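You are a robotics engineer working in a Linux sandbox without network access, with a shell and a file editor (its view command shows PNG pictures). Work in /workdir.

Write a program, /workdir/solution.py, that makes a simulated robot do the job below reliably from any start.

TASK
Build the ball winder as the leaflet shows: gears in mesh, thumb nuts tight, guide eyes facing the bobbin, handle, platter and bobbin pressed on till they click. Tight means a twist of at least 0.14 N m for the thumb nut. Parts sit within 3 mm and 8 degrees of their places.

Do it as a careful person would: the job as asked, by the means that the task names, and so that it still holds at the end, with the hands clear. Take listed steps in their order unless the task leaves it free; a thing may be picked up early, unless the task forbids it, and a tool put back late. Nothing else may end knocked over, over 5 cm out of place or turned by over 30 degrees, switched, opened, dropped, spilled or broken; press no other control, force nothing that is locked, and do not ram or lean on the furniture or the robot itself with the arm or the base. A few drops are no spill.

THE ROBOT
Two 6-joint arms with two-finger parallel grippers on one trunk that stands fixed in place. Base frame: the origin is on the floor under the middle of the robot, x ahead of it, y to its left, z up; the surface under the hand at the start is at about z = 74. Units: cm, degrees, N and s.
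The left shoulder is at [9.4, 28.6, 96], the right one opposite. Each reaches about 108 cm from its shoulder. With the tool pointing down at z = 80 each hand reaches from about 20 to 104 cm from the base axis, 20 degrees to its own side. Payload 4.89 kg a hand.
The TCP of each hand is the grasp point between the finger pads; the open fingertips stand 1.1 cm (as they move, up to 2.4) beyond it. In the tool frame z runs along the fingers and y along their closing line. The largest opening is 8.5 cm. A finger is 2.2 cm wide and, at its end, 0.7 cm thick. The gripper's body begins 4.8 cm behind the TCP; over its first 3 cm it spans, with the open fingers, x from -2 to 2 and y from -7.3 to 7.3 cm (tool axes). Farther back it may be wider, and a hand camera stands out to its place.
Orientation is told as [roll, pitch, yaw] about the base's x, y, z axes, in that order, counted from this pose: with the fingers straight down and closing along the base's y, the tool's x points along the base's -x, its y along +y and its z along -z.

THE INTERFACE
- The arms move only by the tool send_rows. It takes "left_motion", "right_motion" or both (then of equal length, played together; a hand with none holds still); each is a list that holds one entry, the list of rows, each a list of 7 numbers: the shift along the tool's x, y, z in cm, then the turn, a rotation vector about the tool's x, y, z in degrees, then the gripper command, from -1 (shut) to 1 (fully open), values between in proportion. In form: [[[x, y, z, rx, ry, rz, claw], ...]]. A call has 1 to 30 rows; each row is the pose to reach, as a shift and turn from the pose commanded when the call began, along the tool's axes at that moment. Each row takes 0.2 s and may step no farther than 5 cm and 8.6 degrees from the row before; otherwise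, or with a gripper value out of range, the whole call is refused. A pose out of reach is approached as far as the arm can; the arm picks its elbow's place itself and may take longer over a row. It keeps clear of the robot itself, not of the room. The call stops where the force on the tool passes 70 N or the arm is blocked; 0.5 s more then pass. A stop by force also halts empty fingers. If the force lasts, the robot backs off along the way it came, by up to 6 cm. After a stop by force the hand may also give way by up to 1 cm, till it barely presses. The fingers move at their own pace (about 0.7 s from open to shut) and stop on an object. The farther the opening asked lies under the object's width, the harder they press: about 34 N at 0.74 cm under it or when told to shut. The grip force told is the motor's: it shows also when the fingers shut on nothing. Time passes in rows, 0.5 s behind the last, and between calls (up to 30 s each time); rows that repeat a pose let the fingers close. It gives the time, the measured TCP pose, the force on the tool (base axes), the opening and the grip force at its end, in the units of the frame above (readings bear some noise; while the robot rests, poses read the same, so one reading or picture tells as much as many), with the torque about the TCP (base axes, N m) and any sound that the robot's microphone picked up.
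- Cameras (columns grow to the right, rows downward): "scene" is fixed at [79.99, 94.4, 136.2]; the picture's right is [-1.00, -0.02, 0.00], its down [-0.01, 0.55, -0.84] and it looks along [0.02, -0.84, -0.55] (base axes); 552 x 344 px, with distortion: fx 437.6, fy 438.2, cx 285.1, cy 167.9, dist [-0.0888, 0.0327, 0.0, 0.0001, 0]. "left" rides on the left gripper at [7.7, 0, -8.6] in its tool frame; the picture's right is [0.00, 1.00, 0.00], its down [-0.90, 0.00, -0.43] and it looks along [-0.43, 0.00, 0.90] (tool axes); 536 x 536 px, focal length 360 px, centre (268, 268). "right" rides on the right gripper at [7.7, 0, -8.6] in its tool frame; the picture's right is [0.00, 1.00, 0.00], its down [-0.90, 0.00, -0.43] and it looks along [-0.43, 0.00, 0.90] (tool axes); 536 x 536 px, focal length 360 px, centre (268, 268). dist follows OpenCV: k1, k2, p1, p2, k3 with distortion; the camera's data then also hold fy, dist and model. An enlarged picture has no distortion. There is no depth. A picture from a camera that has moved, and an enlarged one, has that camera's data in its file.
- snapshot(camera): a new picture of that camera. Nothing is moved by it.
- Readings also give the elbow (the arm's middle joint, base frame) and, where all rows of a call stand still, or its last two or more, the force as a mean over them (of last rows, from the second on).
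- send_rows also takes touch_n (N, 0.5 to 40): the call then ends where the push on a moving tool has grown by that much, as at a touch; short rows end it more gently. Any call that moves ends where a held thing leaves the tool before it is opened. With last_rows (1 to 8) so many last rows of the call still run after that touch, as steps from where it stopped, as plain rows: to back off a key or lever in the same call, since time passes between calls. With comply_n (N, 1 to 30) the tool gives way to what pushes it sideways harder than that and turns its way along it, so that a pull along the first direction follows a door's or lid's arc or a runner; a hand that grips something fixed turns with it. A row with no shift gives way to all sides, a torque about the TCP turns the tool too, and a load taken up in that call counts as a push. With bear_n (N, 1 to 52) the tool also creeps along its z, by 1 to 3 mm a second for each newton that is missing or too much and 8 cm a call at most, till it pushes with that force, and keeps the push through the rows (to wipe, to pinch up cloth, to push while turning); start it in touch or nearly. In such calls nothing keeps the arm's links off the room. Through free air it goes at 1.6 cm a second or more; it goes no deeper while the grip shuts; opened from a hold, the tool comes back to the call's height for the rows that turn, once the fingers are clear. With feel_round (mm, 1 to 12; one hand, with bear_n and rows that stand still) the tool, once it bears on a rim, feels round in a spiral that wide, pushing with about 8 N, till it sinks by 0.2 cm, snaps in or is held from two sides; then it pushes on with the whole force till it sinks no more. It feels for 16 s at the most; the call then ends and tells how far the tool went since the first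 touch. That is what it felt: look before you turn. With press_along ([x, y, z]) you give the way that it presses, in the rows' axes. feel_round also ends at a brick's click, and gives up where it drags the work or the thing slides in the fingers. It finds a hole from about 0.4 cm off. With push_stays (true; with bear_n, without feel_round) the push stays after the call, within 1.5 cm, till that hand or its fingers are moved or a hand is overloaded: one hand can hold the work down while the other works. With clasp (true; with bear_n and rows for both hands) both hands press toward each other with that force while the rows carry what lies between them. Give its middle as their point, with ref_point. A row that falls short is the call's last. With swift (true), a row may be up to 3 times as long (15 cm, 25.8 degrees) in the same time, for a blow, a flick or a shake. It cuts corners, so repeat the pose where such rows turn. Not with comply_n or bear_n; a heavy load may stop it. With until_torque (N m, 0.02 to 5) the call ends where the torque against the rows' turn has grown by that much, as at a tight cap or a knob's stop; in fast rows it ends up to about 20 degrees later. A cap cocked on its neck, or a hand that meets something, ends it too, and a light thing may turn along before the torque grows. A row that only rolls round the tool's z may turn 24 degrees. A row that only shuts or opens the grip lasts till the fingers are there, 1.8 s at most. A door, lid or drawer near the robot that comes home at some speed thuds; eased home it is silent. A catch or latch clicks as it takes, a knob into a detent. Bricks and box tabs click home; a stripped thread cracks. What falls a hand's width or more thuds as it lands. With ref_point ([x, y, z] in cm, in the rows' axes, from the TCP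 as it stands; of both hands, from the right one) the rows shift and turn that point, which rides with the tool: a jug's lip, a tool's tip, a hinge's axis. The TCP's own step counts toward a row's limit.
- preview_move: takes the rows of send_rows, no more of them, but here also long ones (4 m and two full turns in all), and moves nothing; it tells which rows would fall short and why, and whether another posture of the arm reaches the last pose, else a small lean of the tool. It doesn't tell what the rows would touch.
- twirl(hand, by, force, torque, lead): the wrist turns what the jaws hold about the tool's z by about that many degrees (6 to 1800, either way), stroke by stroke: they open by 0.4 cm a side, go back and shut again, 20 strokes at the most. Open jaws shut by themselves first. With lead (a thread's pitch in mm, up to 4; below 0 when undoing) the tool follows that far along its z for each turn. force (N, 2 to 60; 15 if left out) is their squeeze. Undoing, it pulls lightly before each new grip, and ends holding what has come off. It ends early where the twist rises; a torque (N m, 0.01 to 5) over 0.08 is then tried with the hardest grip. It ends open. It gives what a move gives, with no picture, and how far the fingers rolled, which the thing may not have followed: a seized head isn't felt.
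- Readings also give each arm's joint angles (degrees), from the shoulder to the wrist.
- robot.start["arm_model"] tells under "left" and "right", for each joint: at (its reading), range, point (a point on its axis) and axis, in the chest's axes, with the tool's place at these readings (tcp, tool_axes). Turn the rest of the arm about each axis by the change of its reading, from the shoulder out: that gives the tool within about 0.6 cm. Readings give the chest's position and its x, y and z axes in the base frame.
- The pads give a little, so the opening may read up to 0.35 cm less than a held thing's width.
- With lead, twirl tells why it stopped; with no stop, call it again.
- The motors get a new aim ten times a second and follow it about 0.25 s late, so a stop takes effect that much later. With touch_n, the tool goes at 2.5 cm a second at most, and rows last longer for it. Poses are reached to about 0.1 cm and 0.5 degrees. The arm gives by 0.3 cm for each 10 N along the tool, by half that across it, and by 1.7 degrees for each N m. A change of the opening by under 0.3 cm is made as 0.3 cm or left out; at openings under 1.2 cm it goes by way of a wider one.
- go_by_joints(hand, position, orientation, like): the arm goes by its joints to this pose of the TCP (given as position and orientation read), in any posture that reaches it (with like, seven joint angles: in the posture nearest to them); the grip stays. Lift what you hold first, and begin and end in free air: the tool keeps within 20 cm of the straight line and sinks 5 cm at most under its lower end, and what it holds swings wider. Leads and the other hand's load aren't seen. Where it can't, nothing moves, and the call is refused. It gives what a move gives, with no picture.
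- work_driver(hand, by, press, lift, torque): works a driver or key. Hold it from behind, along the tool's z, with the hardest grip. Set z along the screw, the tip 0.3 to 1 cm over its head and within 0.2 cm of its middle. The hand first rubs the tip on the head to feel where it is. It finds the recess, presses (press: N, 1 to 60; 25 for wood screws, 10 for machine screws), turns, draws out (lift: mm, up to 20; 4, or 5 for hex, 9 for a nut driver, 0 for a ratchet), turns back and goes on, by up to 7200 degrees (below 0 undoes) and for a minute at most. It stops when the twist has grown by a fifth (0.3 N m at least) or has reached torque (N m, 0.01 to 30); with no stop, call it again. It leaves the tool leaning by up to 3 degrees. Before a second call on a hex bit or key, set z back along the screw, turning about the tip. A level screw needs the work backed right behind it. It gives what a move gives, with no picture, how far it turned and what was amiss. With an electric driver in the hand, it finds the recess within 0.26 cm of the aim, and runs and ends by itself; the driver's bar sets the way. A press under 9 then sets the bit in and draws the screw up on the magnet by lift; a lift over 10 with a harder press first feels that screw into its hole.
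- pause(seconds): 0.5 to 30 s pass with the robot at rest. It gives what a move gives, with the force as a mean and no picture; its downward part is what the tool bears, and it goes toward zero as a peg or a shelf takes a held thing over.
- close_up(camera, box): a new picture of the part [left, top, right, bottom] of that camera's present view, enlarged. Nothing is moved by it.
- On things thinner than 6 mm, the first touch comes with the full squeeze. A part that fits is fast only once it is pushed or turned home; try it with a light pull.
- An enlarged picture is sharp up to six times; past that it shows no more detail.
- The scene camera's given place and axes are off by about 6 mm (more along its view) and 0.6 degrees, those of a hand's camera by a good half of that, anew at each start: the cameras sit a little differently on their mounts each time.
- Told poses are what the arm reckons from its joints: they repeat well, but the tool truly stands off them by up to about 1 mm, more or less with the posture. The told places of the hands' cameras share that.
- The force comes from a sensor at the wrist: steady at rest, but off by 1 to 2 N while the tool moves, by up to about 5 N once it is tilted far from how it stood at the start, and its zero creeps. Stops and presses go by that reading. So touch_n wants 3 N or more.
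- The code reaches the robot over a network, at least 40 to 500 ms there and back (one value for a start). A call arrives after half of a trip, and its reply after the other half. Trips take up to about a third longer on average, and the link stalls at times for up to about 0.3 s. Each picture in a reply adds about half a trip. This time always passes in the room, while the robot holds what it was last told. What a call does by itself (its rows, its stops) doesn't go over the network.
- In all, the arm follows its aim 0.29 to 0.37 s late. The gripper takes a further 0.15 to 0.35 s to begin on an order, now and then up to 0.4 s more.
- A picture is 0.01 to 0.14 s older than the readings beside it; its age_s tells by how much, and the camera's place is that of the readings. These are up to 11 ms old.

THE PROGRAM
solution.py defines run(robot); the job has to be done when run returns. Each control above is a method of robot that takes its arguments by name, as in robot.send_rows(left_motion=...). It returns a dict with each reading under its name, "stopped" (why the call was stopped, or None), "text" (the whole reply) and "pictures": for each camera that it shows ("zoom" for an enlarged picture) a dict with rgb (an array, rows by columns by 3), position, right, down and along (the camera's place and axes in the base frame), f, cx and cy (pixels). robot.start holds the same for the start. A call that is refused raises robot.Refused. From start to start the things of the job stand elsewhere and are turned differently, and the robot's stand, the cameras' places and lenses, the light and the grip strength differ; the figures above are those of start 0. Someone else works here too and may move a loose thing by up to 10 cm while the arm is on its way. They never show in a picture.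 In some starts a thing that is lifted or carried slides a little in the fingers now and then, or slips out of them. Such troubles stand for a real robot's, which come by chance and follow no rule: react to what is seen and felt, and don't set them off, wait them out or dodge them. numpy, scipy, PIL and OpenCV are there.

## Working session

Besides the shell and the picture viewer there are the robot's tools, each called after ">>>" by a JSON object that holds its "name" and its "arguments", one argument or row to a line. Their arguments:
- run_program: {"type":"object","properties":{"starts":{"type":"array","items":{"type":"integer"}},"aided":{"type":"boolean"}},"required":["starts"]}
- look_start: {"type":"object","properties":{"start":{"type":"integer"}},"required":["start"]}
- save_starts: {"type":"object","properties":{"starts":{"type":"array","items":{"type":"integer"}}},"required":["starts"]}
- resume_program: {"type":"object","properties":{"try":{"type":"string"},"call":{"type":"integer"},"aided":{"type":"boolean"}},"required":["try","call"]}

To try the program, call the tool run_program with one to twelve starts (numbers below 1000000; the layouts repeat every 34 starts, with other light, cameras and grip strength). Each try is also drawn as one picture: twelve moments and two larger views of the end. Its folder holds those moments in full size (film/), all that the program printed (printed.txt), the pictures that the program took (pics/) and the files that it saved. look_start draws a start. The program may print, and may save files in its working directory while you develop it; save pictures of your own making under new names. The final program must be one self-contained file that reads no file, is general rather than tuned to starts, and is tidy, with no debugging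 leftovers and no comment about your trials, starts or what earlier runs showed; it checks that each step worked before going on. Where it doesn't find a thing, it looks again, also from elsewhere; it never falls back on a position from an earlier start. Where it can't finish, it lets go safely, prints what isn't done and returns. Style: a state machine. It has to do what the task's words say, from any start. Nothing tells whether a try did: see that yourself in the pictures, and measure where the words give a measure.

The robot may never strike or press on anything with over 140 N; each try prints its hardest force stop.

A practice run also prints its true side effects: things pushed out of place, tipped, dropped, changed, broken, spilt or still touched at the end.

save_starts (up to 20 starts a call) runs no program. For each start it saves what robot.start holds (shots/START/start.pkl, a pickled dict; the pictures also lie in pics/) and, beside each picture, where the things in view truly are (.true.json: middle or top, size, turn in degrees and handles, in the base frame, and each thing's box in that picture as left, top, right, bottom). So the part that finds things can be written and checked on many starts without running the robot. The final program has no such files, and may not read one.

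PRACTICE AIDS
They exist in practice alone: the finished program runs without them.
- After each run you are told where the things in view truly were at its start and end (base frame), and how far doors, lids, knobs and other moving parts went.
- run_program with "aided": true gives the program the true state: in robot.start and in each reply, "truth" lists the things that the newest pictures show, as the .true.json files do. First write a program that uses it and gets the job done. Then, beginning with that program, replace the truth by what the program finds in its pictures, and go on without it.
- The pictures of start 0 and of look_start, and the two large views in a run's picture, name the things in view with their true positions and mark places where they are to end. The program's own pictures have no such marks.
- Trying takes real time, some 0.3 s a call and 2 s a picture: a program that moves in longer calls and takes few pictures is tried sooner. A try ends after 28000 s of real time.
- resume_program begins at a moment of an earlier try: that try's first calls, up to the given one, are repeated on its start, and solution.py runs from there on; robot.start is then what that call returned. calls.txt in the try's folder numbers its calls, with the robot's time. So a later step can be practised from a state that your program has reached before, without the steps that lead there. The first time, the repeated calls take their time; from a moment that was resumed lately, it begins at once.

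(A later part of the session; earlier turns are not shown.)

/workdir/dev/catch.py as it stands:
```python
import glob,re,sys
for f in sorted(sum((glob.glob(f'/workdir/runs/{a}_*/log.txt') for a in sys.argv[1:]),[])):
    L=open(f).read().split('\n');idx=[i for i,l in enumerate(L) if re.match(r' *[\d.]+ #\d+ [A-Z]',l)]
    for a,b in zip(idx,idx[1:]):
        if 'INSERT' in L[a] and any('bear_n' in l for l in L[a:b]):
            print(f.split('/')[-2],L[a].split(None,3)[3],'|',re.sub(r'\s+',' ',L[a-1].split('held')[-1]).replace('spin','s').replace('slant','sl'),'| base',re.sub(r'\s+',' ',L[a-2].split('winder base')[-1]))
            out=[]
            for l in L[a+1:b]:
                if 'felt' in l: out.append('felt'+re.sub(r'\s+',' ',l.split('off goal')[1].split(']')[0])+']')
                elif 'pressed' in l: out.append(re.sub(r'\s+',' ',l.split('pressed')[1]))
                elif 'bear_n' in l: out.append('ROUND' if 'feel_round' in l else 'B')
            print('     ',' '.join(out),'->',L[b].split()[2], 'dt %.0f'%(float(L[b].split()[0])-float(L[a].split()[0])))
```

>>> {"name": "run_program", "arguments": {
  "starts": [114,115,116,117,118,119]
}}

```text
start 114: the program ran to its end; ended at 897 s after 360 calls; force stops 0; side effects: none; picture: runs/015_start114/film.png
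truly, at the start (base frame, cm): winder base middle [84.2, 11.9, 78.0], turned -135.0 degrees; thrust collar middle [83.5, 31.0, 75.0], turned -135.0 degrees; thrust collar middle [79.3, 26.8, 75.0], turned -135.0 degrees; thrust collar middle [75.0, 22.5, 75.0], turned -135.0 degrees; crank gear middle [105.4, 27.5, 75.8], turned -135.0 degrees; idler gear middle [94.1, 36.0, 75.7], turned -135.0 degrees; spindle pinion middle [101.9, 42.3, 77.2], turned -135.0 degrees; short yarn guide middle [68.3, -8.2, 79.1], turned -135.0 degrees; tall yarn guide middle [63.4, -13.2, 81.1], turned -135.0 degrees; thumb nut middle [70.1, 17.6, 75.3], turned -135.0 degrees; thumb nut middle [65.5, 13.0, 75.3], turned -135.0 degrees; crank handle middle [113.2, 36.7, 77.3], turned -135.0 degrees; bobbin platter middle [59.1, 3.1, 76.0], turned -135.0 degrees; winder bobbin middle [51.7, -5.0, 78.7], turned -135.0 degrees; guide block middle [65.8, -10.7, 75.6], turned -135.0 degrees
truly, at the end (base frame, cm): winder base middle [84.2, 11.9, 78.0], turned -135.0 degrees; thrust collar middle [81.2, 8.9, 77.8], turned -117.0 degrees; crank gear middle [89.7, 17.5, 79.4], turned -135.0 degrees; idler gear middle [84.4, 12.1, 79.3], turned -126.0 degrees; spindle pinion middle [81.2, 8.9, 80.8], turned -135.0 degrees; short yarn guide middle [68.3, -8.2, 79.1], turned -135.0 degrees; tall yarn guide middle [63.4, -13.2, 81.1], turned -135.0 degrees; thumb nut middle [89.7, 17.5, 81.2], turned -134.0 degrees; thumb nut middle [84.4, 12.1, 81.2], turned -133.0 degrees; crank handle middle [113.2, 36.7, 77.3], turned -135.0 degrees; bobbin platter middle [81.2, 8.9, 83.9], turned -137.0 degrees; winder bobbin middle [51.7, -5.0, 78.7], turned -135.0 degrees
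left []
cpu 64

start 115: the program ran to its end; ended at 1004 s after 385 calls; force stops 0; side effects: none; picture: runs/015_start115/film.png
truly, at the start (base frame, cm): winder base middle [84.2, 11.9, 78.0], turned -135.0 degrees; thrust collar middle [83.5, 31.0, 75.0], turned -135.0 degrees; thrust collar middle [79.3, 26.8, 75.0], turned -135.0 degrees; thrust collar middle [75.0, 22.5, 75.0], turned -135.0 degrees; crank gear middle [105.4, 27.5, 75.8], turned -135.0 degrees; idler gear middle [94.1, 36.0, 75.7], turned -135.0 degrees; spindle pinion middle [101.9, 42.3, 77.2], turned -135.0 degrees; short yarn guide middle [68.3, -8.2, 79.1], turned -135.0 degrees; tall yarn guide middle [63.4, -13.2, 81.1], turned -135.0 degrees; thumb nut middle [70.1, 17.6, 75.3], turned -135.0 degrees; thumb nut middle [65.5, 13.0, 75.3], turned -135.0 degrees; crank handle middle [113.2, 36.7, 77.3], turned -135.0 degrees; bobbin platter middle [59.1, 3.1, 76.0], turned -135.0 degrees; winder bobbin middle [51.7, -5.0, 78.7], turned -135.0 degrees; guide block middle [65.8, -10.7, 75.6], turned -135.0 degrees
truly, at the end (base frame, cm): winder base middle [84.2, 12.0, 78.0], turned -135.0 degrees; thrust collar middle [81.1, 8.9, 77.8], turned 176.0 degrees; crank gear middle [89.7, 17.5, 79.4], turned -135.0 degrees; idler gear middle [84.3, 12.2, 79.3], turned -124.0 degrees; spindle pinion middle [81.1, 8.9, 80.8], turned -135.0 degrees; short yarn guide middle [68.3, -8.2, 79.1], turned -135.0 degrees; tall yarn guide middle [63.4, -13.2, 81.1], turned -135.0 degrees; thumb nut middle [89.7, 17.5, 81.2], turned -133.0 degrees; thumb nut middle [84.4, 12.1, 81.2], turned -133.0 degrees; crank handle middle [113.2, 36.7, 77.3], turned -135.0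 degrees; bobbin platter middle [81.1, 8.9, 83.9], turned -139.0 degrees; winder bobbin middle [51.7, -5.0, 78.7], turned -135.0 degrees
left []
cpu 91

start 116: the program ran to its end; ended at 865 s after 367 calls; force stops 0; side effects: none; picture: runs/015_start116/film.png
truly, at the start (base frame, cm): winder base middle [84.2, 11.9, 78.0], turned -135.0 degrees; thrust collar middle [83.5, 31.0, 75.0], turned -135.0 degrees; thrust collar middle [79.3, 26.8, 75.0], turned -135.0 degrees; thrust collar middle [75.0, 22.5, 75.0], turned -135.0 degrees; crank gear middle [105.4, 27.5, 75.8], turned -135.0 degrees; idler gear middle [94.1, 36.0, 75.7], turned -135.0 degrees; spindle pinion middle [101.9, 42.3, 77.2], turned -135.0 degrees; short yarn guide middle [68.3, -8.2, 79.1], turned -135.0 degrees; tall yarn guide middle [63.4, -13.2, 81.1], turned -135.0 degrees; thumb nut middle [70.1, 17.6, 75.3], turned -135.0 degrees; thumb nut middle [65.5, 13.0, 75.3], turned -135.0 degrees; crank handle middle [113.2, 36.7, 77.3], turned -135.0 degrees; bobbin platter middle [59.1, 3.1, 76.0], turned -135.0 degrees; winder bobbin middle [51.7, -5.0, 78.7], turned -135.0 degrees; guide block middle [65.8, -10.7, 75.6], turned -135.0 degrees
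truly, at the end (base frame, cm): winder base middle [84.2, 11.9, 78.0], turned -135.0 degrees; crank gear middle [89.7, 17.4, 79.4], turned -135.0 degrees; idler gear middle [84.4, 12.1, 79.3], turned -125.0 degrees; spindle pinion middle [81.2, 8.9, 80.8], turned -166.0 degrees; short yarn guide middle [68.3, -8.2, 79.1], turned -135.0 degrees; tall yarn guide middle [63.4, -13.2, 81.1], turned -135.0 degrees; thumb nut middle [89.7, 17.4, 81.2], turned -118.0 degrees; thumb nut middle [84.4, 12.1, 81.2], turned -123.0 degrees; crank handle middle [113.2, 36.7, 77.3], turned -135.0 degrees; bobbin platter middle [81.2, 8.9, 83.9], turned -134.0 degrees; winder bobbin middle [51.7, -5.0, 78.7], turned -135.0 degrees
left []
cpu 65

start 117: the program ran to its end; ended at 918 s after 359 calls; force stops 0; side effects: none; picture: runs/015_start117/film.png
truly, at the start (base frame, cm): winder base middle [84.2, 11.9, 78.0], turned -135.0 degrees; thrust collar middle [83.5, 31.0, 75.0], turned -135.0 degrees; thrust collar middle [79.3, 26.8, 75.0], turned -135.0 degrees; thrust collar middle [75.0, 22.5, 75.0], turned -135.0 degrees; crank gear middle [105.4, 27.5, 75.8], turned -135.0 degrees; idler gear middle [94.1, 36.0, 75.7], turned -135.0 degrees; spindle pinion middle [101.9, 42.3, 77.2], turned -135.0 degrees; short yarn guide middle [68.3, -8.2, 79.1], turned -135.0 degrees; tall yarn guide middle [63.4, -13.2, 81.1], turned -135.0 degrees; thumb nut middle [70.1, 17.6, 75.3], turned -135.0 degrees; thumb nut middle [65.5, 13.0, 75.3], turned -135.0 degrees; crank handle middle [113.2, 36.7, 77.3], turned -135.0 degrees; bobbin platter middle [59.1, 3.1, 76.0], turned -135.0 degrees; winder bobbin middle [51.7, -5.0, 78.7], turned -135.0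 degrees; guide block middle [65.8, -10.7, 75.6], turned -135.0 degrees
truly, at the end (base frame, cm): winder base middle [84.2, 11.9, 78.0], turned -135.0 degrees; thrust collar middle [81.2, 8.9, 77.8], turned -167.0 degrees; crank gear middle [89.7, 17.4, 79.4], turned -135.0 degrees; idler gear middle [84.3, 12.1, 79.3], turned -125.0 degrees; spindle pinion middle [81.1, 8.9, 80.8], turned -135.0 degrees; short yarn guide middle [68.3, -8.2, 79.1], turned -135.0 degrees; tall yarn guide middle [63.4, -13.2, 81.1], turned -135.0 degrees; thumb nut middle [89.7, 17.5, 81.2], turned -125.0 degrees; thumb nut middle [84.3, 12.1, 81.2], turned -133.0 degrees; crank handle middle [113.2, 36.7, 77.3], turned -135.0 degrees; bobbin platter middle [81.1, 8.9, 83.9], turned -139.0 degrees; winder bobbin middle [51.7, -5.0, 78.7], turned -135.0 degrees
left []
cpu 70

start 118: the program ran to its end; ended at 814 s after 643 calls; force stops 0; side effects: none; picture: runs/015_start118/film.png
truly, at the start (base frame, cm): winder base middle [83.4, 10.1, 78.0], turned -135.0 degrees; thrust collar middle [82.7, 29.2, 75.0], turned -135.0 degrees; thrust collar middle [78.4, 24.9, 75.0], turned -135.0 degrees; thrust collar middle [74.2, 20.7, 75.0], turned -135.0 degrees; crank gear middle [104.6, 25.7, 75.8], turned -135.0 degrees; idler gear middle [93.3, 34.1, 75.7], turned -135.0 degrees; spindle pinion middle [101.0, 40.5, 77.2], turned -135.0 degrees; short yarn guide middle [67.5, -10.1, 79.1], turned -135.0 degrees; tall yarn guide middle [62.6, -15.1, 81.1], turned -135.0 degrees; thumb nut middle [69.3, 15.7, 75.3], turned -135.0 degrees; thumb nut middle [64.7, 11.1, 75.3], turned -135.0 degrees; crank handle middle [112.4, 34.9, 77.3], turned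 -135.0 degrees; bobbin platter middle [58.3, 1.2, 76.0], turned -135.0 degrees; winder bobbin middle [50.9, -6.9, 78.7], turned -135.0 degrees; guide block middle [65.1, -12.6, 75.6], turned -135.0 degrees
truly, at the end (base frame, cm): winder base middle [80.8, 14.5, 78.6], turned 137.0 degrees; thrust collar middle [77.7, 17.5, 78.4], turned 149.0 degrees; thrust collar middle [86.5, 9.2, 78.4], turned 168.0 degrees; thrust collar middle [81.0, 14.4, 78.4], turned 123.0 degrees; crank gear middle [104.6, 25.7, 75.8], turned -135.0 degrees; idler gear middle [93.3, 34.2, 75.7], turned -135.0 degrees; spindle pinion middle [101.1, 40.5, 77.2], turned -135.0 degrees; short yarn guide middle [67.6, -10.1, 79.1], turned -135.0 degrees; tall yarn guide middle [62.6, -15.0, 81.1], turned -135.0 degrees; thumb nut middle [69.4, 16.0, 75.4], turned -138.0 degrees; thumb nut middle [64.7, 11.1, 75.3], turned -135.0 degrees; crank handle middle [112.4, 34.9, 77.3], turned -135.0 degrees; bobbin platter middle [58.3, 1.2, 76.0], turned -135.0 degrees; winder bobbin middle [50.9, -6.9, 78.7], turned -135.0 degrees
GAVE UP thrust collar
GAVE UP spindle pinion
GAVE UP idler gear
GAVE UP crank gear
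left []
cpu 83

start 119: the program ran to its end; ended at 536 s after 302 calls; force stops 0; side effects: none; picture: runs/015_start119/film.png
truly, at the start (base frame, cm): winder base middle [84.2, 11.9, 78.0], turned -135.0 degrees; thrust collar middle [83.5, 31.0, 75.0], turned -135.0 degrees; thrust collar middle [79.3, 26.8, 75.0], turned -135.0 degrees; thrust collar middle [75.0, 22.5, 75.0], turned -135.0 degrees; crank gear middle [105.4, 27.5, 75.8], turned -135.0 degrees; idler gear middle [94.1, 36.0, 75.7], turned -135.0 degrees; spindle pinion middle [101.9, 42.3, 77.2], turned -135.0 degrees; short yarn guide middle [68.3, -8.2, 79.1], turned -135.0 degrees; tall yarn guide middle [63.4, -13.2, 81.1], turned -135.0 degrees; thumb nut middle [70.1, 17.6, 75.3], turned -135.0 degrees; thumb nut middle [65.5, 13.0, 75.3], turned -135.0 degrees; crank handle middle [113.2, 36.7, 77.3], turned -135.0 degrees; bobbin platter middle [59.1, 3.1, 76.0], turned -135.0 degrees; winder bobbin middle [51.7, -5.0, 78.7], turned -135.0 degrees; guide block middle [65.8, -10.7, 75.6], turned -135.0 degrees
truly, at the end (base frame, cm): winder base middle [84.2, 11.9, 78.0], turned -135.0 degrees; thrust collar middle [81.2, 8.8, 77.8], turned -127.0 degrees; thrust collar middle [89.8, 17.4, 77.8], turned -115.0 degrees; thrust collar middle [84.4, 12.1, 77.8], turned -141.0 degrees; crank gear middle [105.4, 27.5, 75.8], turned -135.0 degrees; idler gear middle [92.6, 40.3, 75.7], turned 73.0 degrees; spindle pinion middle [81.2, 8.9, 80.8], turned -135.0 degrees; short yarn guide middle [68.3, -8.2, 79.1], turned -135.0 degrees; tall yarn guide middle [63.4, -13.2, 81.1], turned -135.0 degrees; thumb nut middle [70.1, 17.6, 75.3], turned -135.0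 degrees; thumb nut middle [65.5, 13.0, 75.3], turned -135.0 degrees; crank handle middle [113.2, 36.7, 77.3], turned -135.0 degrees; bobbin platter middle [59.1, 3.1, 76.0], turned -135.0 degrees; winder bobbin middle [51.7, -5.0, 78.7], turned -135.0 degrees; grey project board middle [82.1, 14.1, 74.3], turned -135.0 degrees; guide block middle [65.8, -10.7, 75.6], turned -135.0 degrees
GAVE UP idler gear
cpu 80
```

```bash
cd /workdir && grep -E "DROP|PRINT|anyhow|pinch|SET_DOWN|sits|shift (inf|[1-9])" runs/015_start118/log.txt | cut -c1-130 | head -40; echo; grep -E "DROP|PRINT|anyhow|pinch|SET_DOWN|sits" runs/015_start119/log.txt | cut -c1-130 | tail -n +8 | head -50
```

```text
  51.0    DROP f 0.44
  55.4 PRINT CARRY (thrust collar): it slipped out of the fingers
 103.7    sits True thrust collar [-7.81 -0.02  2.89] h2.6 l0.1 e0.84 f0.85 [ 0.01 -0.02  0.09]
 132.3    sits True thrust collar [-0.24 -0.02  2.92] h1.1 l0.1 e0.84 f0.84 [ 0.02 -0.02  0.12]
 143.9    DROP f 0.27
 148.3 PRINT CARRY (thrust collar): it slipped out of the fingers
 200.0 PRINT SETTLE (thrust collar): it does not go down to its seat
 205.6 PRINT RECOVER (thrust collar): it slipped out of the fingers
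 205.6    base winder base [-0.01 -0.02  0.  ] h0.5 l0.0 e0.05 f0.15 shift inf
 213.3    base winder base [-1.17 -4.84 -0.  ] h-88.3 l0.0 e0.45 f0.49 shift inf
 220.0    base winder base [-1.16 -4.85 -0.  ] h-88.3 l0.0 e0.45 f0.50 shift inf
 224.6 PRINT RECOVER (thrust collar): the base is not where it was
 227.4    base winder base [-1.16 -4.81  0.  ] h-88.3 l0.0 e0.45 f0.49 shift inf
 234.1    base winder base [-1.19 -4.86  0.  ] h-88.3 l0.0 e0.45 f0.48 shift inf
 240.7    base winder base [-1.18 -4.78 -0.  ] h-88.3 l0.0 e0.45 f0.49 shift inf
 245.2 PRINT RECOVER (thrust collar): the base is not where it was
 248.0    base winder base [-1.16 -4.85  0.  ] h-88.3 l0.0 e0.45 f0.48 shift inf
 254.7    base winder base [-1.17 -4.86 -0.  ] h-88.3 l0.0 e0.45 f0.47 shift inf
 261.4    base winder base [-1.16 -4.82  0.  ] h-88.3 l0.0 e0.45 f0.49 shift inf
 265.9 PRINT RECOVER (thrust collar): the base is not where it was
 268.6    base winder base [-1.18 -4.87  0.  ] h-88.3 l0.0 e0.45 f0.48 shift inf
 275.2    base winder base [-1.18 -4.87  0.  ] h-88.3 l0.0 e0.45 f0.48 shift inf
 282.8    base winder base [-1.16 -4.86 -0.  ] h-88.4 l0.0 e0.45 f0.49 shift inf
 288.1 PRINT RECOVER (thrust collar): the base is not where it was
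 290.9    base winder base [-1.17 -4.86  0.  ] h-88.3 l0.0 e0.45 f0.48 shift inf
 297.6    base winder base [-1.17 -4.82  0.  ] h-88.3 l0.0 e0.45 f0.50 shift inf
 304.3    base winder base [-1.15 -4.81 -0.  ] h-88.3 l0.0 e0.45 f0.49 shift inf
 308.8 PRINT RECOVER (thrust collar): the base is not where it was
 311.5    base winder base [-1.15 -4.86  0.  ] h-88.4 l0.0 e0.45 f0.48 shift inf
 318.2    base winder base [-1.18 -4.89  0.  ] h-88.3 l0.0 e0.45 f0.49 shift inf
 324.9    base winder base [-1.16 -4.85 -0.  ] h-88.4 l0.0 e0.45 f0.49 shift inf
 329.4 PRINT RECOVER (spindle pinion): the base is not where it was
 332.2    base winder base [-1.14 -4.8   0.  ] h-88.4 l0.0 e0.45 f0.48 shift inf
 338.9    base winder base [-1.16 -4.82 -0.  ] h-88.3 l0.0 e0.45 f0.50 shift inf
 345.7    base winder base [-1.16 -4.79 -0.  ] h-88.4 l0.0 e0.45 f0.50 shift inf
 350.2 PRINT RECOVER (spindle pinion): the base is not where it was
 353.0    base winder base [-1.2 -4.8  0. ] h-88.3 l0.0 e0.45 f0.49 shift inf
 359.8    base winder base [-1.17 -4.85  0.  ] h-88.3 l0.0 e0.45 f0.49 shift inf
 366.6    base winder base [-1.16 -4.81 -0.  ] h-88.3 l0.0 e0.45 f0.48 shift inf
 371.2 PRINT RECOVER (spindle pinion): the base is not where it was

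 236.8    sits True spindle pinion [4.34 0.02 3.58] h0.0 l0.0 e0.97 f0.95 [ 0.04  0.02 -0.02]
 249.0    DROP f 0.72
 253.8 PRINT CARRY (idler gear): it slipped out of the fingers
 281.3 PRINT APPROACH (idler gear): it is no longer where it was
 316.5    anyhow idler gear [-20.48  -6.57   2.2 ] h-126.5 l179.7 e0.95 f0.94
 316.5    pinch [94.03 31.05 77.61] y15.0 t0.0 6.866666666666667
 327.3 #188 SET_DOWN idler gear
 347.9    anyhow idler gear [ -3.96 -13.91   2.24] h-131.7 l179.5 e0.90 f0.93
 347.9 PRINT SET_DOWN (idler gear): it was set down for a better grip
 353.7    pinch [77.17 24.53 77.65] y-0.0 t0.0 6.866666666666667
 363.5 #208 SET_DOWN idler gear
 383.4    anyhow idler gear [-25.95 -13.99   2.2 ] h-71.7 l179.7 e0.91 f0.93
 383.4 PRINT SET_DOWN (idler gear): it was set down for a better grip
 389.3    pinch [92.63 40.16 77.61] y-120.0 t0.0 6.866666666666667
 399.7 #228 SET_DOWN idler gear
 417.7    anyhow idler gear [-25.98 -14.     2.19] h-131.6 l179.7 e0.94 f0.93
 417.7 PRINT SET_DOWN (idler gear): it was set down for a better grip
 423.7    pinch [92.64 40.19 77.6 ] y-0.0 t0.0 6.866666666666667
 433.7 #248 SET_DOWN idler gear
 452.3    anyhow idler gear [-26.06 -14.06   2.2 ] h-51.5 l179.8 e0.94 f0.94
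 452.3 PRINT SET_DOWN (idler gear): it was set down for a better grip
 458.4    pinch [92.66 40.3  77.61] y90.0 t0.0 6.866666666666667
 470.5 #268 SET_DOWN idler gear
 491.2    anyhow idler gear [-26.02 -13.98   2.22] h128.1 l179.8 e0.93 f0.93
 491.2 PRINT SET_DOWN (idler gear): it was set down for a better grip
 497.2    pinch [92.69 40.21 77.63] y90.0 t0.0 6.866666666666667
 509.4 #288 SET_DOWN idler gear
 530.3    anyhow idler gear [-26.   -14.06   2.23] h-131.9 l180.0 e0.94 f0.94
 530.3 PRINT SET_DOWN (idler gear): it was set down for a better grip
 536.3 PRINT , -0.17,  2.2 ],
```

View /workdir/runs/015_start118/film.png

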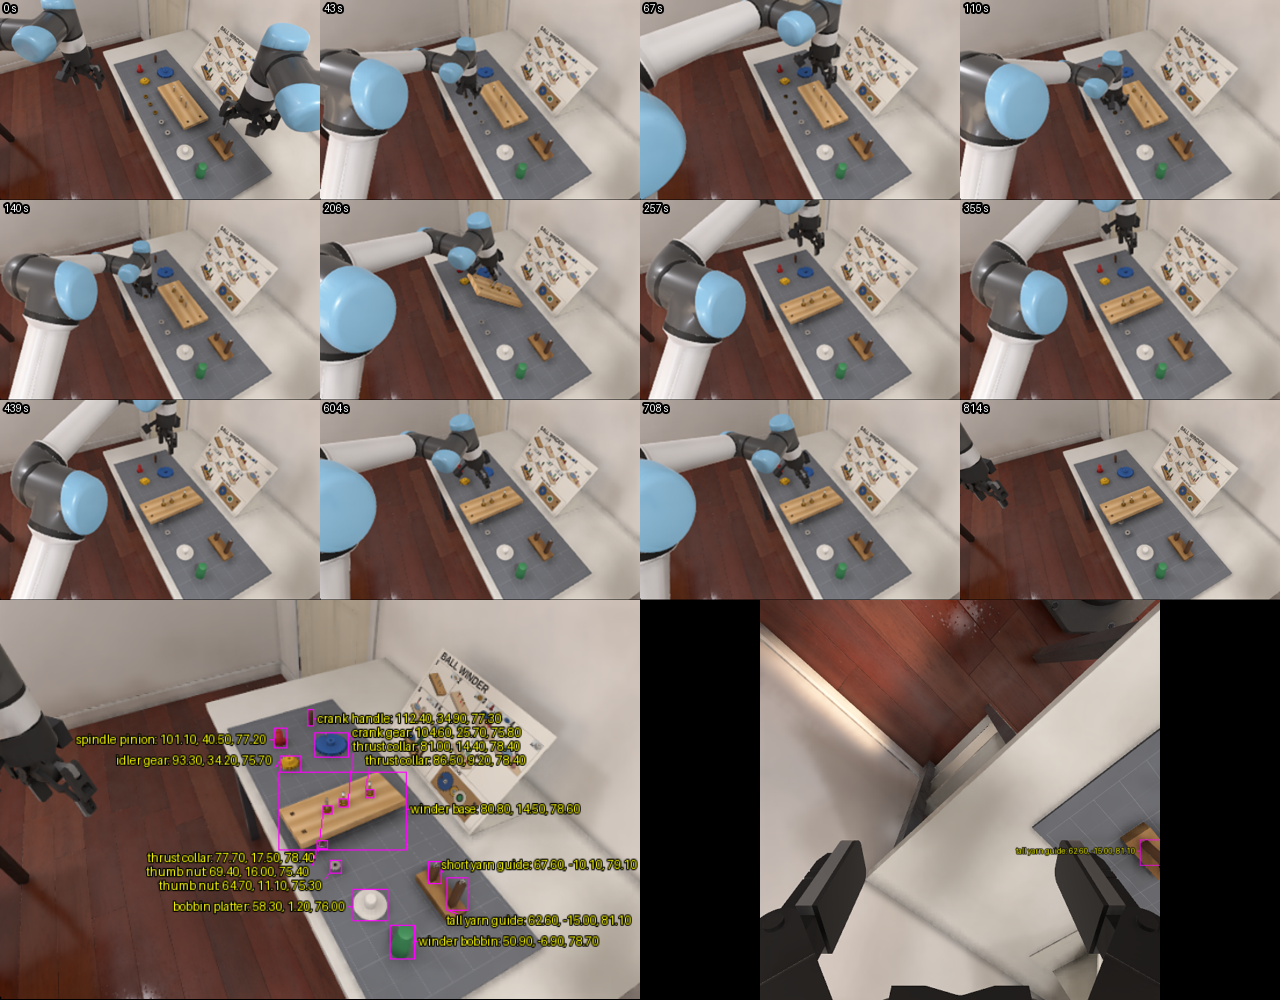

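```bash
cd /workdir && awk '$1>150 && $1<207' runs/015_start118/log.txt | grep -vE "gears|tint|seen (pro|gui|cra|win|spi|idl|bob|tal|sho|thu)" | cut -c1-220; tail -n 22 runs/015_start119/log.txt | cut -c1-200
```

```text
 150.6    base winder base [ 0.    0.01 -0.  ] h-0.0 l0.0 e0.99 f0.97 shift 0.01
 150.6 #93 APPROACH thrust collar
 150.6 #93 SEARCH thrust collar
 162.2    seen thrust collar [ -9.91 -11.53  -0.  ] h120.0 l0.0 e0.92 f0.82
 162.2 #101 APPROACH thrust collar
 174.2    follow thrust collar [ -9.95 -11.53  -0.  ] h117.4 l0.0 e0.92 f0.85 goal [82.27 25.29 77.23] y-4.9 t0.0
 177.5    felt False off goal [ 0.02 -0.   -0.02] [82.27 25.29 77.23] y-4.9 t0.0
 177.5 #106 GRASP thrust collar
 177.5    follow thrust collar [ -9.92 -11.52  -0.  ] h116.6 l0.0 e0.92 f0.90 goal [82.27 25.26 77.23] y-4.9 t0.0
 179.4 #108 CARRY thrust collar
 183.3    base winder base [0.   0.03 0.  ] h0.0 l0.0 e1.00 f0.93 shift 0.03
 183.3    held [ 0.02 -0.    2.57] slant -0.0 spin -166.6 -> [0.03 0.   2.52] slant -0.8 spin -166.6 e1.00/1.00
 183.3 #112 INSERT thrust collar
 188.5      #114 send_rows {'touch_n': 4.0} [80.4, 7.03, 81.51] F [-0.5, 0.4, 1.2] w 0.81 ['stopped in row 14 (left hand): the held thing left the tool']
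 188.5    felt True off goal [ 0.02 -0.03  1.53] [80.4   7.03 81.51] y0.0 t-0.7
 188.5 #114 SETTLE thrust collar
 191.8      #115 send_rows {'bear_n': 8.0} [80.4, 7.03, 81.51] F [-1.9, 1.3, 6.7] w 0.81 []
 191.8    pressed [ 0.02 -0.03  1.53]
 194.6      #116 send_rows {'bear_n': 8.0} [80.44, 7.04, 81.49] F [-2.4, 0.9, 7.1] w 0.81 []
 197.3      #117 send_rows {'bear_n': 8.0} [80.47, 7.04, 81.47] F [-1.9, 1.0, 7.3] w 0.81 []
 200.0      #118 send_rows {'bear_n': 8.0} [80.47, 7.04, 81.44] F [0.6, 1.9, 7.3] w 0.81 []
 200.0 PRINT SETTLE (thrust collar): it does not go down to its seat
 200.0 #118 RECOVER thrust collar
 205.6 PRINT RECOVER (thrust collar): it slipped out of the fingers
 205.6 #121 RECOVER thrust collar
 205.6    base winder base [-0.01 -0.02  0.  ] h0.5 l0.0 e0.05 f0.15 shift inf
       [-0.25,  0.38,  0.  ],
       [-0.32,  0.32,  0.  ],
       [-0.38,  0.25,  0.  ],
       [-0.42,  0.17,  0.  ],
       [-0.45,  0.09,  0.  ],
       [-0.46,  0.  ,  0.  ],
       [-0.45, -0.09,  0.  ],
       [-0.42, -0.17,  0.  ],
       [-0.38, -0.25,  0.  ],
       [-0.32, -0.32,  0.  ],
       [-0.25, -0.38,  0.  ],
       [-0.17, -0.42,  0.  ],
       [-0.09, -0.45,  0.  ],
       [-0.  , -0.46,  0.  ],
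       [ 0.09, -0.45,  0.  ],
       [ 0.17, -0.42,  0.  ],
       [ 0.25, -0.38,  0.  ],
       [ 0.32, -0.32,  0.  ],
       [ 0.38, -0.25,  0.  ],
       [ 0.42, -0.17,  0.  ],
       [ 0.45, -0.09,  0.  ]]), -1)], tenon=[], metal=[], width=2.6, neck=(1.15, 2.2), entry=3.2, proud=0.3, settles=55, period=20, teeth=18, clicks=False)
```

```bash
cd /workdir && for n in 114 115 116 117; do echo == $n; grep -E "PRINT|anyhow|pinch|sits False" runs/015_start$n/log.txt | grep -v "slipped" | cut -c1-120; done; python3 dev/catch.py 015 | tail -40
```

```text
== 114
 897.4 PRINT The ball winder is built.
== 115
 269.0 PRINT GRASP (idler gear): it is no longer where it was
 343.1    anyhow idler gear [-19.78  -5.08  -0.01] h126.6 l0.1 e0.95 f0.93
1003.5 PRINT The ball winder is built.
== 116
 266.8    anyhow idler gear [-13.12  -5.33   2.81] h-46.6 l0.8 e0.86 f0.92
 864.8 PRINT The ball winder is built.
== 117
 917.5 PRINT The ball winder is built.
```

```bash
cd /workdir && grep -h -B3 "left the tool" runs/0*/log.txt | grep -E "left the tool|#[0-9]+ [A-Z]|DROP" | cut -c1-170 | head -60
```

```text
 711.5 #246 RECOVER crank handle
 717.3      #250 send_rows {} [85.32, 20.23, 104.14] F [0.8, -0.3, -0.3] w 0.0 ['heard: thud', 'stopped in row 4 (left hand): the held thing left the tool']
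 761.6 #282 RECOVER crank handle
 767.4      #286 send_rows {} [86.52, 21.32, 106.33] F [1.1, 0.1, -0.7] w 0.0 ['heard: thud', 'stopped in row 6 (left hand): the held thing left the tool']
 147.6 #80 GRASP spindle pinion
 150.1 #82 CARRY spindle pinion
 153.7      #84 send_rows {} [94.65, 31.8, 86.77] F [1.2, -0.7, 0.2] w 0.0 ['stopped in row 4 (left hand): the held thing left the tool']
 819.3 #283 RECOVER crank handle
 826.2      #287 send_rows {} [84.05, 18.92, 102.15] F [0.1, -1.5, 0.8] w 0.0 ['stopped in row 3 (left hand): the held thing left the tool']
 877.8 #319 RECOVER crank handle
 881.6      #321 send_rows {} [73.38, 17.3, 95.21] F [-0.6, -1.6, 1.0] w 0.0 ['stopped in row 6 (left hand): the held thing left the tool']
 934.4 #353 RECOVER crank handle
 942.3      #357 send_rows {} [86.19, 21.04, 106.37] F [-0.2, -0.7, 1.8] w 0.0 ['heard: thud', 'stopped in row 8 (left hand): the held thing left the tool']
1007.8 #395 RECOVER crank handle
1012.3 #397 RECOVER crank handle
1014.1      #398 send_rows {} [85.09, 24.84, 94.19] F [0.1, -0.9, 1.4] w 0.0 ['heard: thud', 'stopped in row 2 (left hand): the held thing left the tool']
 175.1 #98 GRASP idler gear
 178.8 #101 CARRY idler gear
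 180.8      #102 send_rows {} [92.66, 34.4, 87.7] F [-0.5, 0.3, -0.2] w 0.0 ['heard: thud', 'stopped in row 6 (left hand): the held thing left the tool']
 197.2 #102 GRASP idler gear
 199.9 #104 CARRY idler gear
 201.7      #105 send_rows {} [94.18, 35.97, 86.88] F [-0.4, 0.5, 0.3] w 0.0 ['stopped in row 5 (left hand): the held thing left the tool']
 721.8 #230 GRASP crank handle
 725.6 #233 CARRY crank handle
 727.5      #234 send_rows {} [112.07, 36.81, 87.84] F [0.6, -0.1, 1.7] w 0.0 ['stopped in row 6 (left hand): the held thing left the tool']
 206.7 #105 GRASP idler gear
 209.5 #107 CARRY idler gear
 211.4      #108 send_rows {} [94.09, 36.1, 87.66] F [0.0, -0.7, 0.3] w 0.0 ['stopped in row 6 (left hand): the held thing left the tool']
 436.9 #265 GRASP winder bobbin
 438.7 #267 CARRY winder bobbin
 440.2      #268 send_rows {} [52.05, -4.82, 86.79] F [0.3, -0.5, -0.8] w 0.0 ['stopped in row 5 (left hand): the held thing left the tool']
 183.3 #112 INSERT thrust collar
 188.5      #114 send_rows {'touch_n': 4.0} [80.4, 7.03, 81.51] F [-0.5, 0.4, 1.2] w 0.81 ['stopped in row 14 (left hand): the held thing left the tool']
```

```bash
cd /workdir && for k in "bobbin platter" "crank handle" "winder bobbin"; do echo == $k; for d in runs/010_start10{1,2,3} runs/014_start207; do grep -A9 "INSERT $k" $d/log.txt | grep -E "felt|pressed|heard" | sed -E "s/.*(felt True off goal \[[^]]*\]).*/\1/; s/.*(pressed.*)/\1/; s/.*(\{.*\}).*(F \[[^]]*\]).*(heard[^']*).*/\1 \2 \3/" | tr '\n' ' '; echo; done; done
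```

```text
== bobbin platter
felt True off goal [0.01 0.02 0.26] {'bear_n': 26.0} F [-5.7, 2.4, 24.4] heard: snap pressed [0.02 0.01 0.12] 
felt True off goal [-0.01 -0.03  0.21] {'bear_n': 26.0} F [-4.9, -1.1, 25.7] heard: snap pressed [ 0.1  -0.07  0.03] 
felt True off goal [-0.   -0.04  0.26] {'bear_n': 26.0} F [-5.2, 1.9, 24.5] heard: snap pressed [-0.02 -0.06  0.14] 
felt True off goal [0.01 0.01 0.08] {'bear_n': 26.0} F [-3.8, 1.7, 25.4] heard: snap pressed [ 0.12 -0.1  -0.21] 
== crank handle
felt True off goal [-0.01 -0.07  0.14] {'bear_n': 26.0} F [-0.9, 1.7, 25.8] heard: snap pressed [ 0.01 -0.05 -0.17] 
felt True off goal [-0.02  0.02  0.11] {'bear_n': 26.0} F [-3.1, 0.7, 27.0] heard: snap pressed [ 0.04 -0.03 -0.13] 
felt True off goal [-0.06 -0.09  1.09] pressed [ 0.   -0.09  0.1 ] {'bear_n': 26.0} F [0.6, 0.6, 25.8] heard: snap pressed [ 0.09 -0.07 -0.19] 
felt True off goal [0.05 0.06 0.  ] {'bear_n': 26.0} F [1.5, 1.6, 24.0] heard: snap pressed [ 0.14  0.06 -0.95] 
== winder bobbin
felt True off goal [ 0.07 -0.02  0.22] {'bear_n': 26.0} F [-1.3, 0.3, 25.1] heard: snap pressed [ 0.12 -0.1   0.08] 
felt True off goal [ 0.06 -0.05  0.17] {'bear_n': 26.0} F [-1.7, 0.4, 24.9] heard: snap pressed [ 0.18 -0.16 -0.03] 
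felt True off goal [ 0.06 -0.04  0.19] {'bear_n': 26.0} F [-0.6, 0.1, 25.1] heard: snap pressed [ 0.04 -0.06  0.04] 
felt True off goal [-0.02  0.05 -0.01] {'bear_n': 26.0} F [2.3, -1.7, 25.9] heard: snap pressed [ 0.04  0.13 -0.18] 
```

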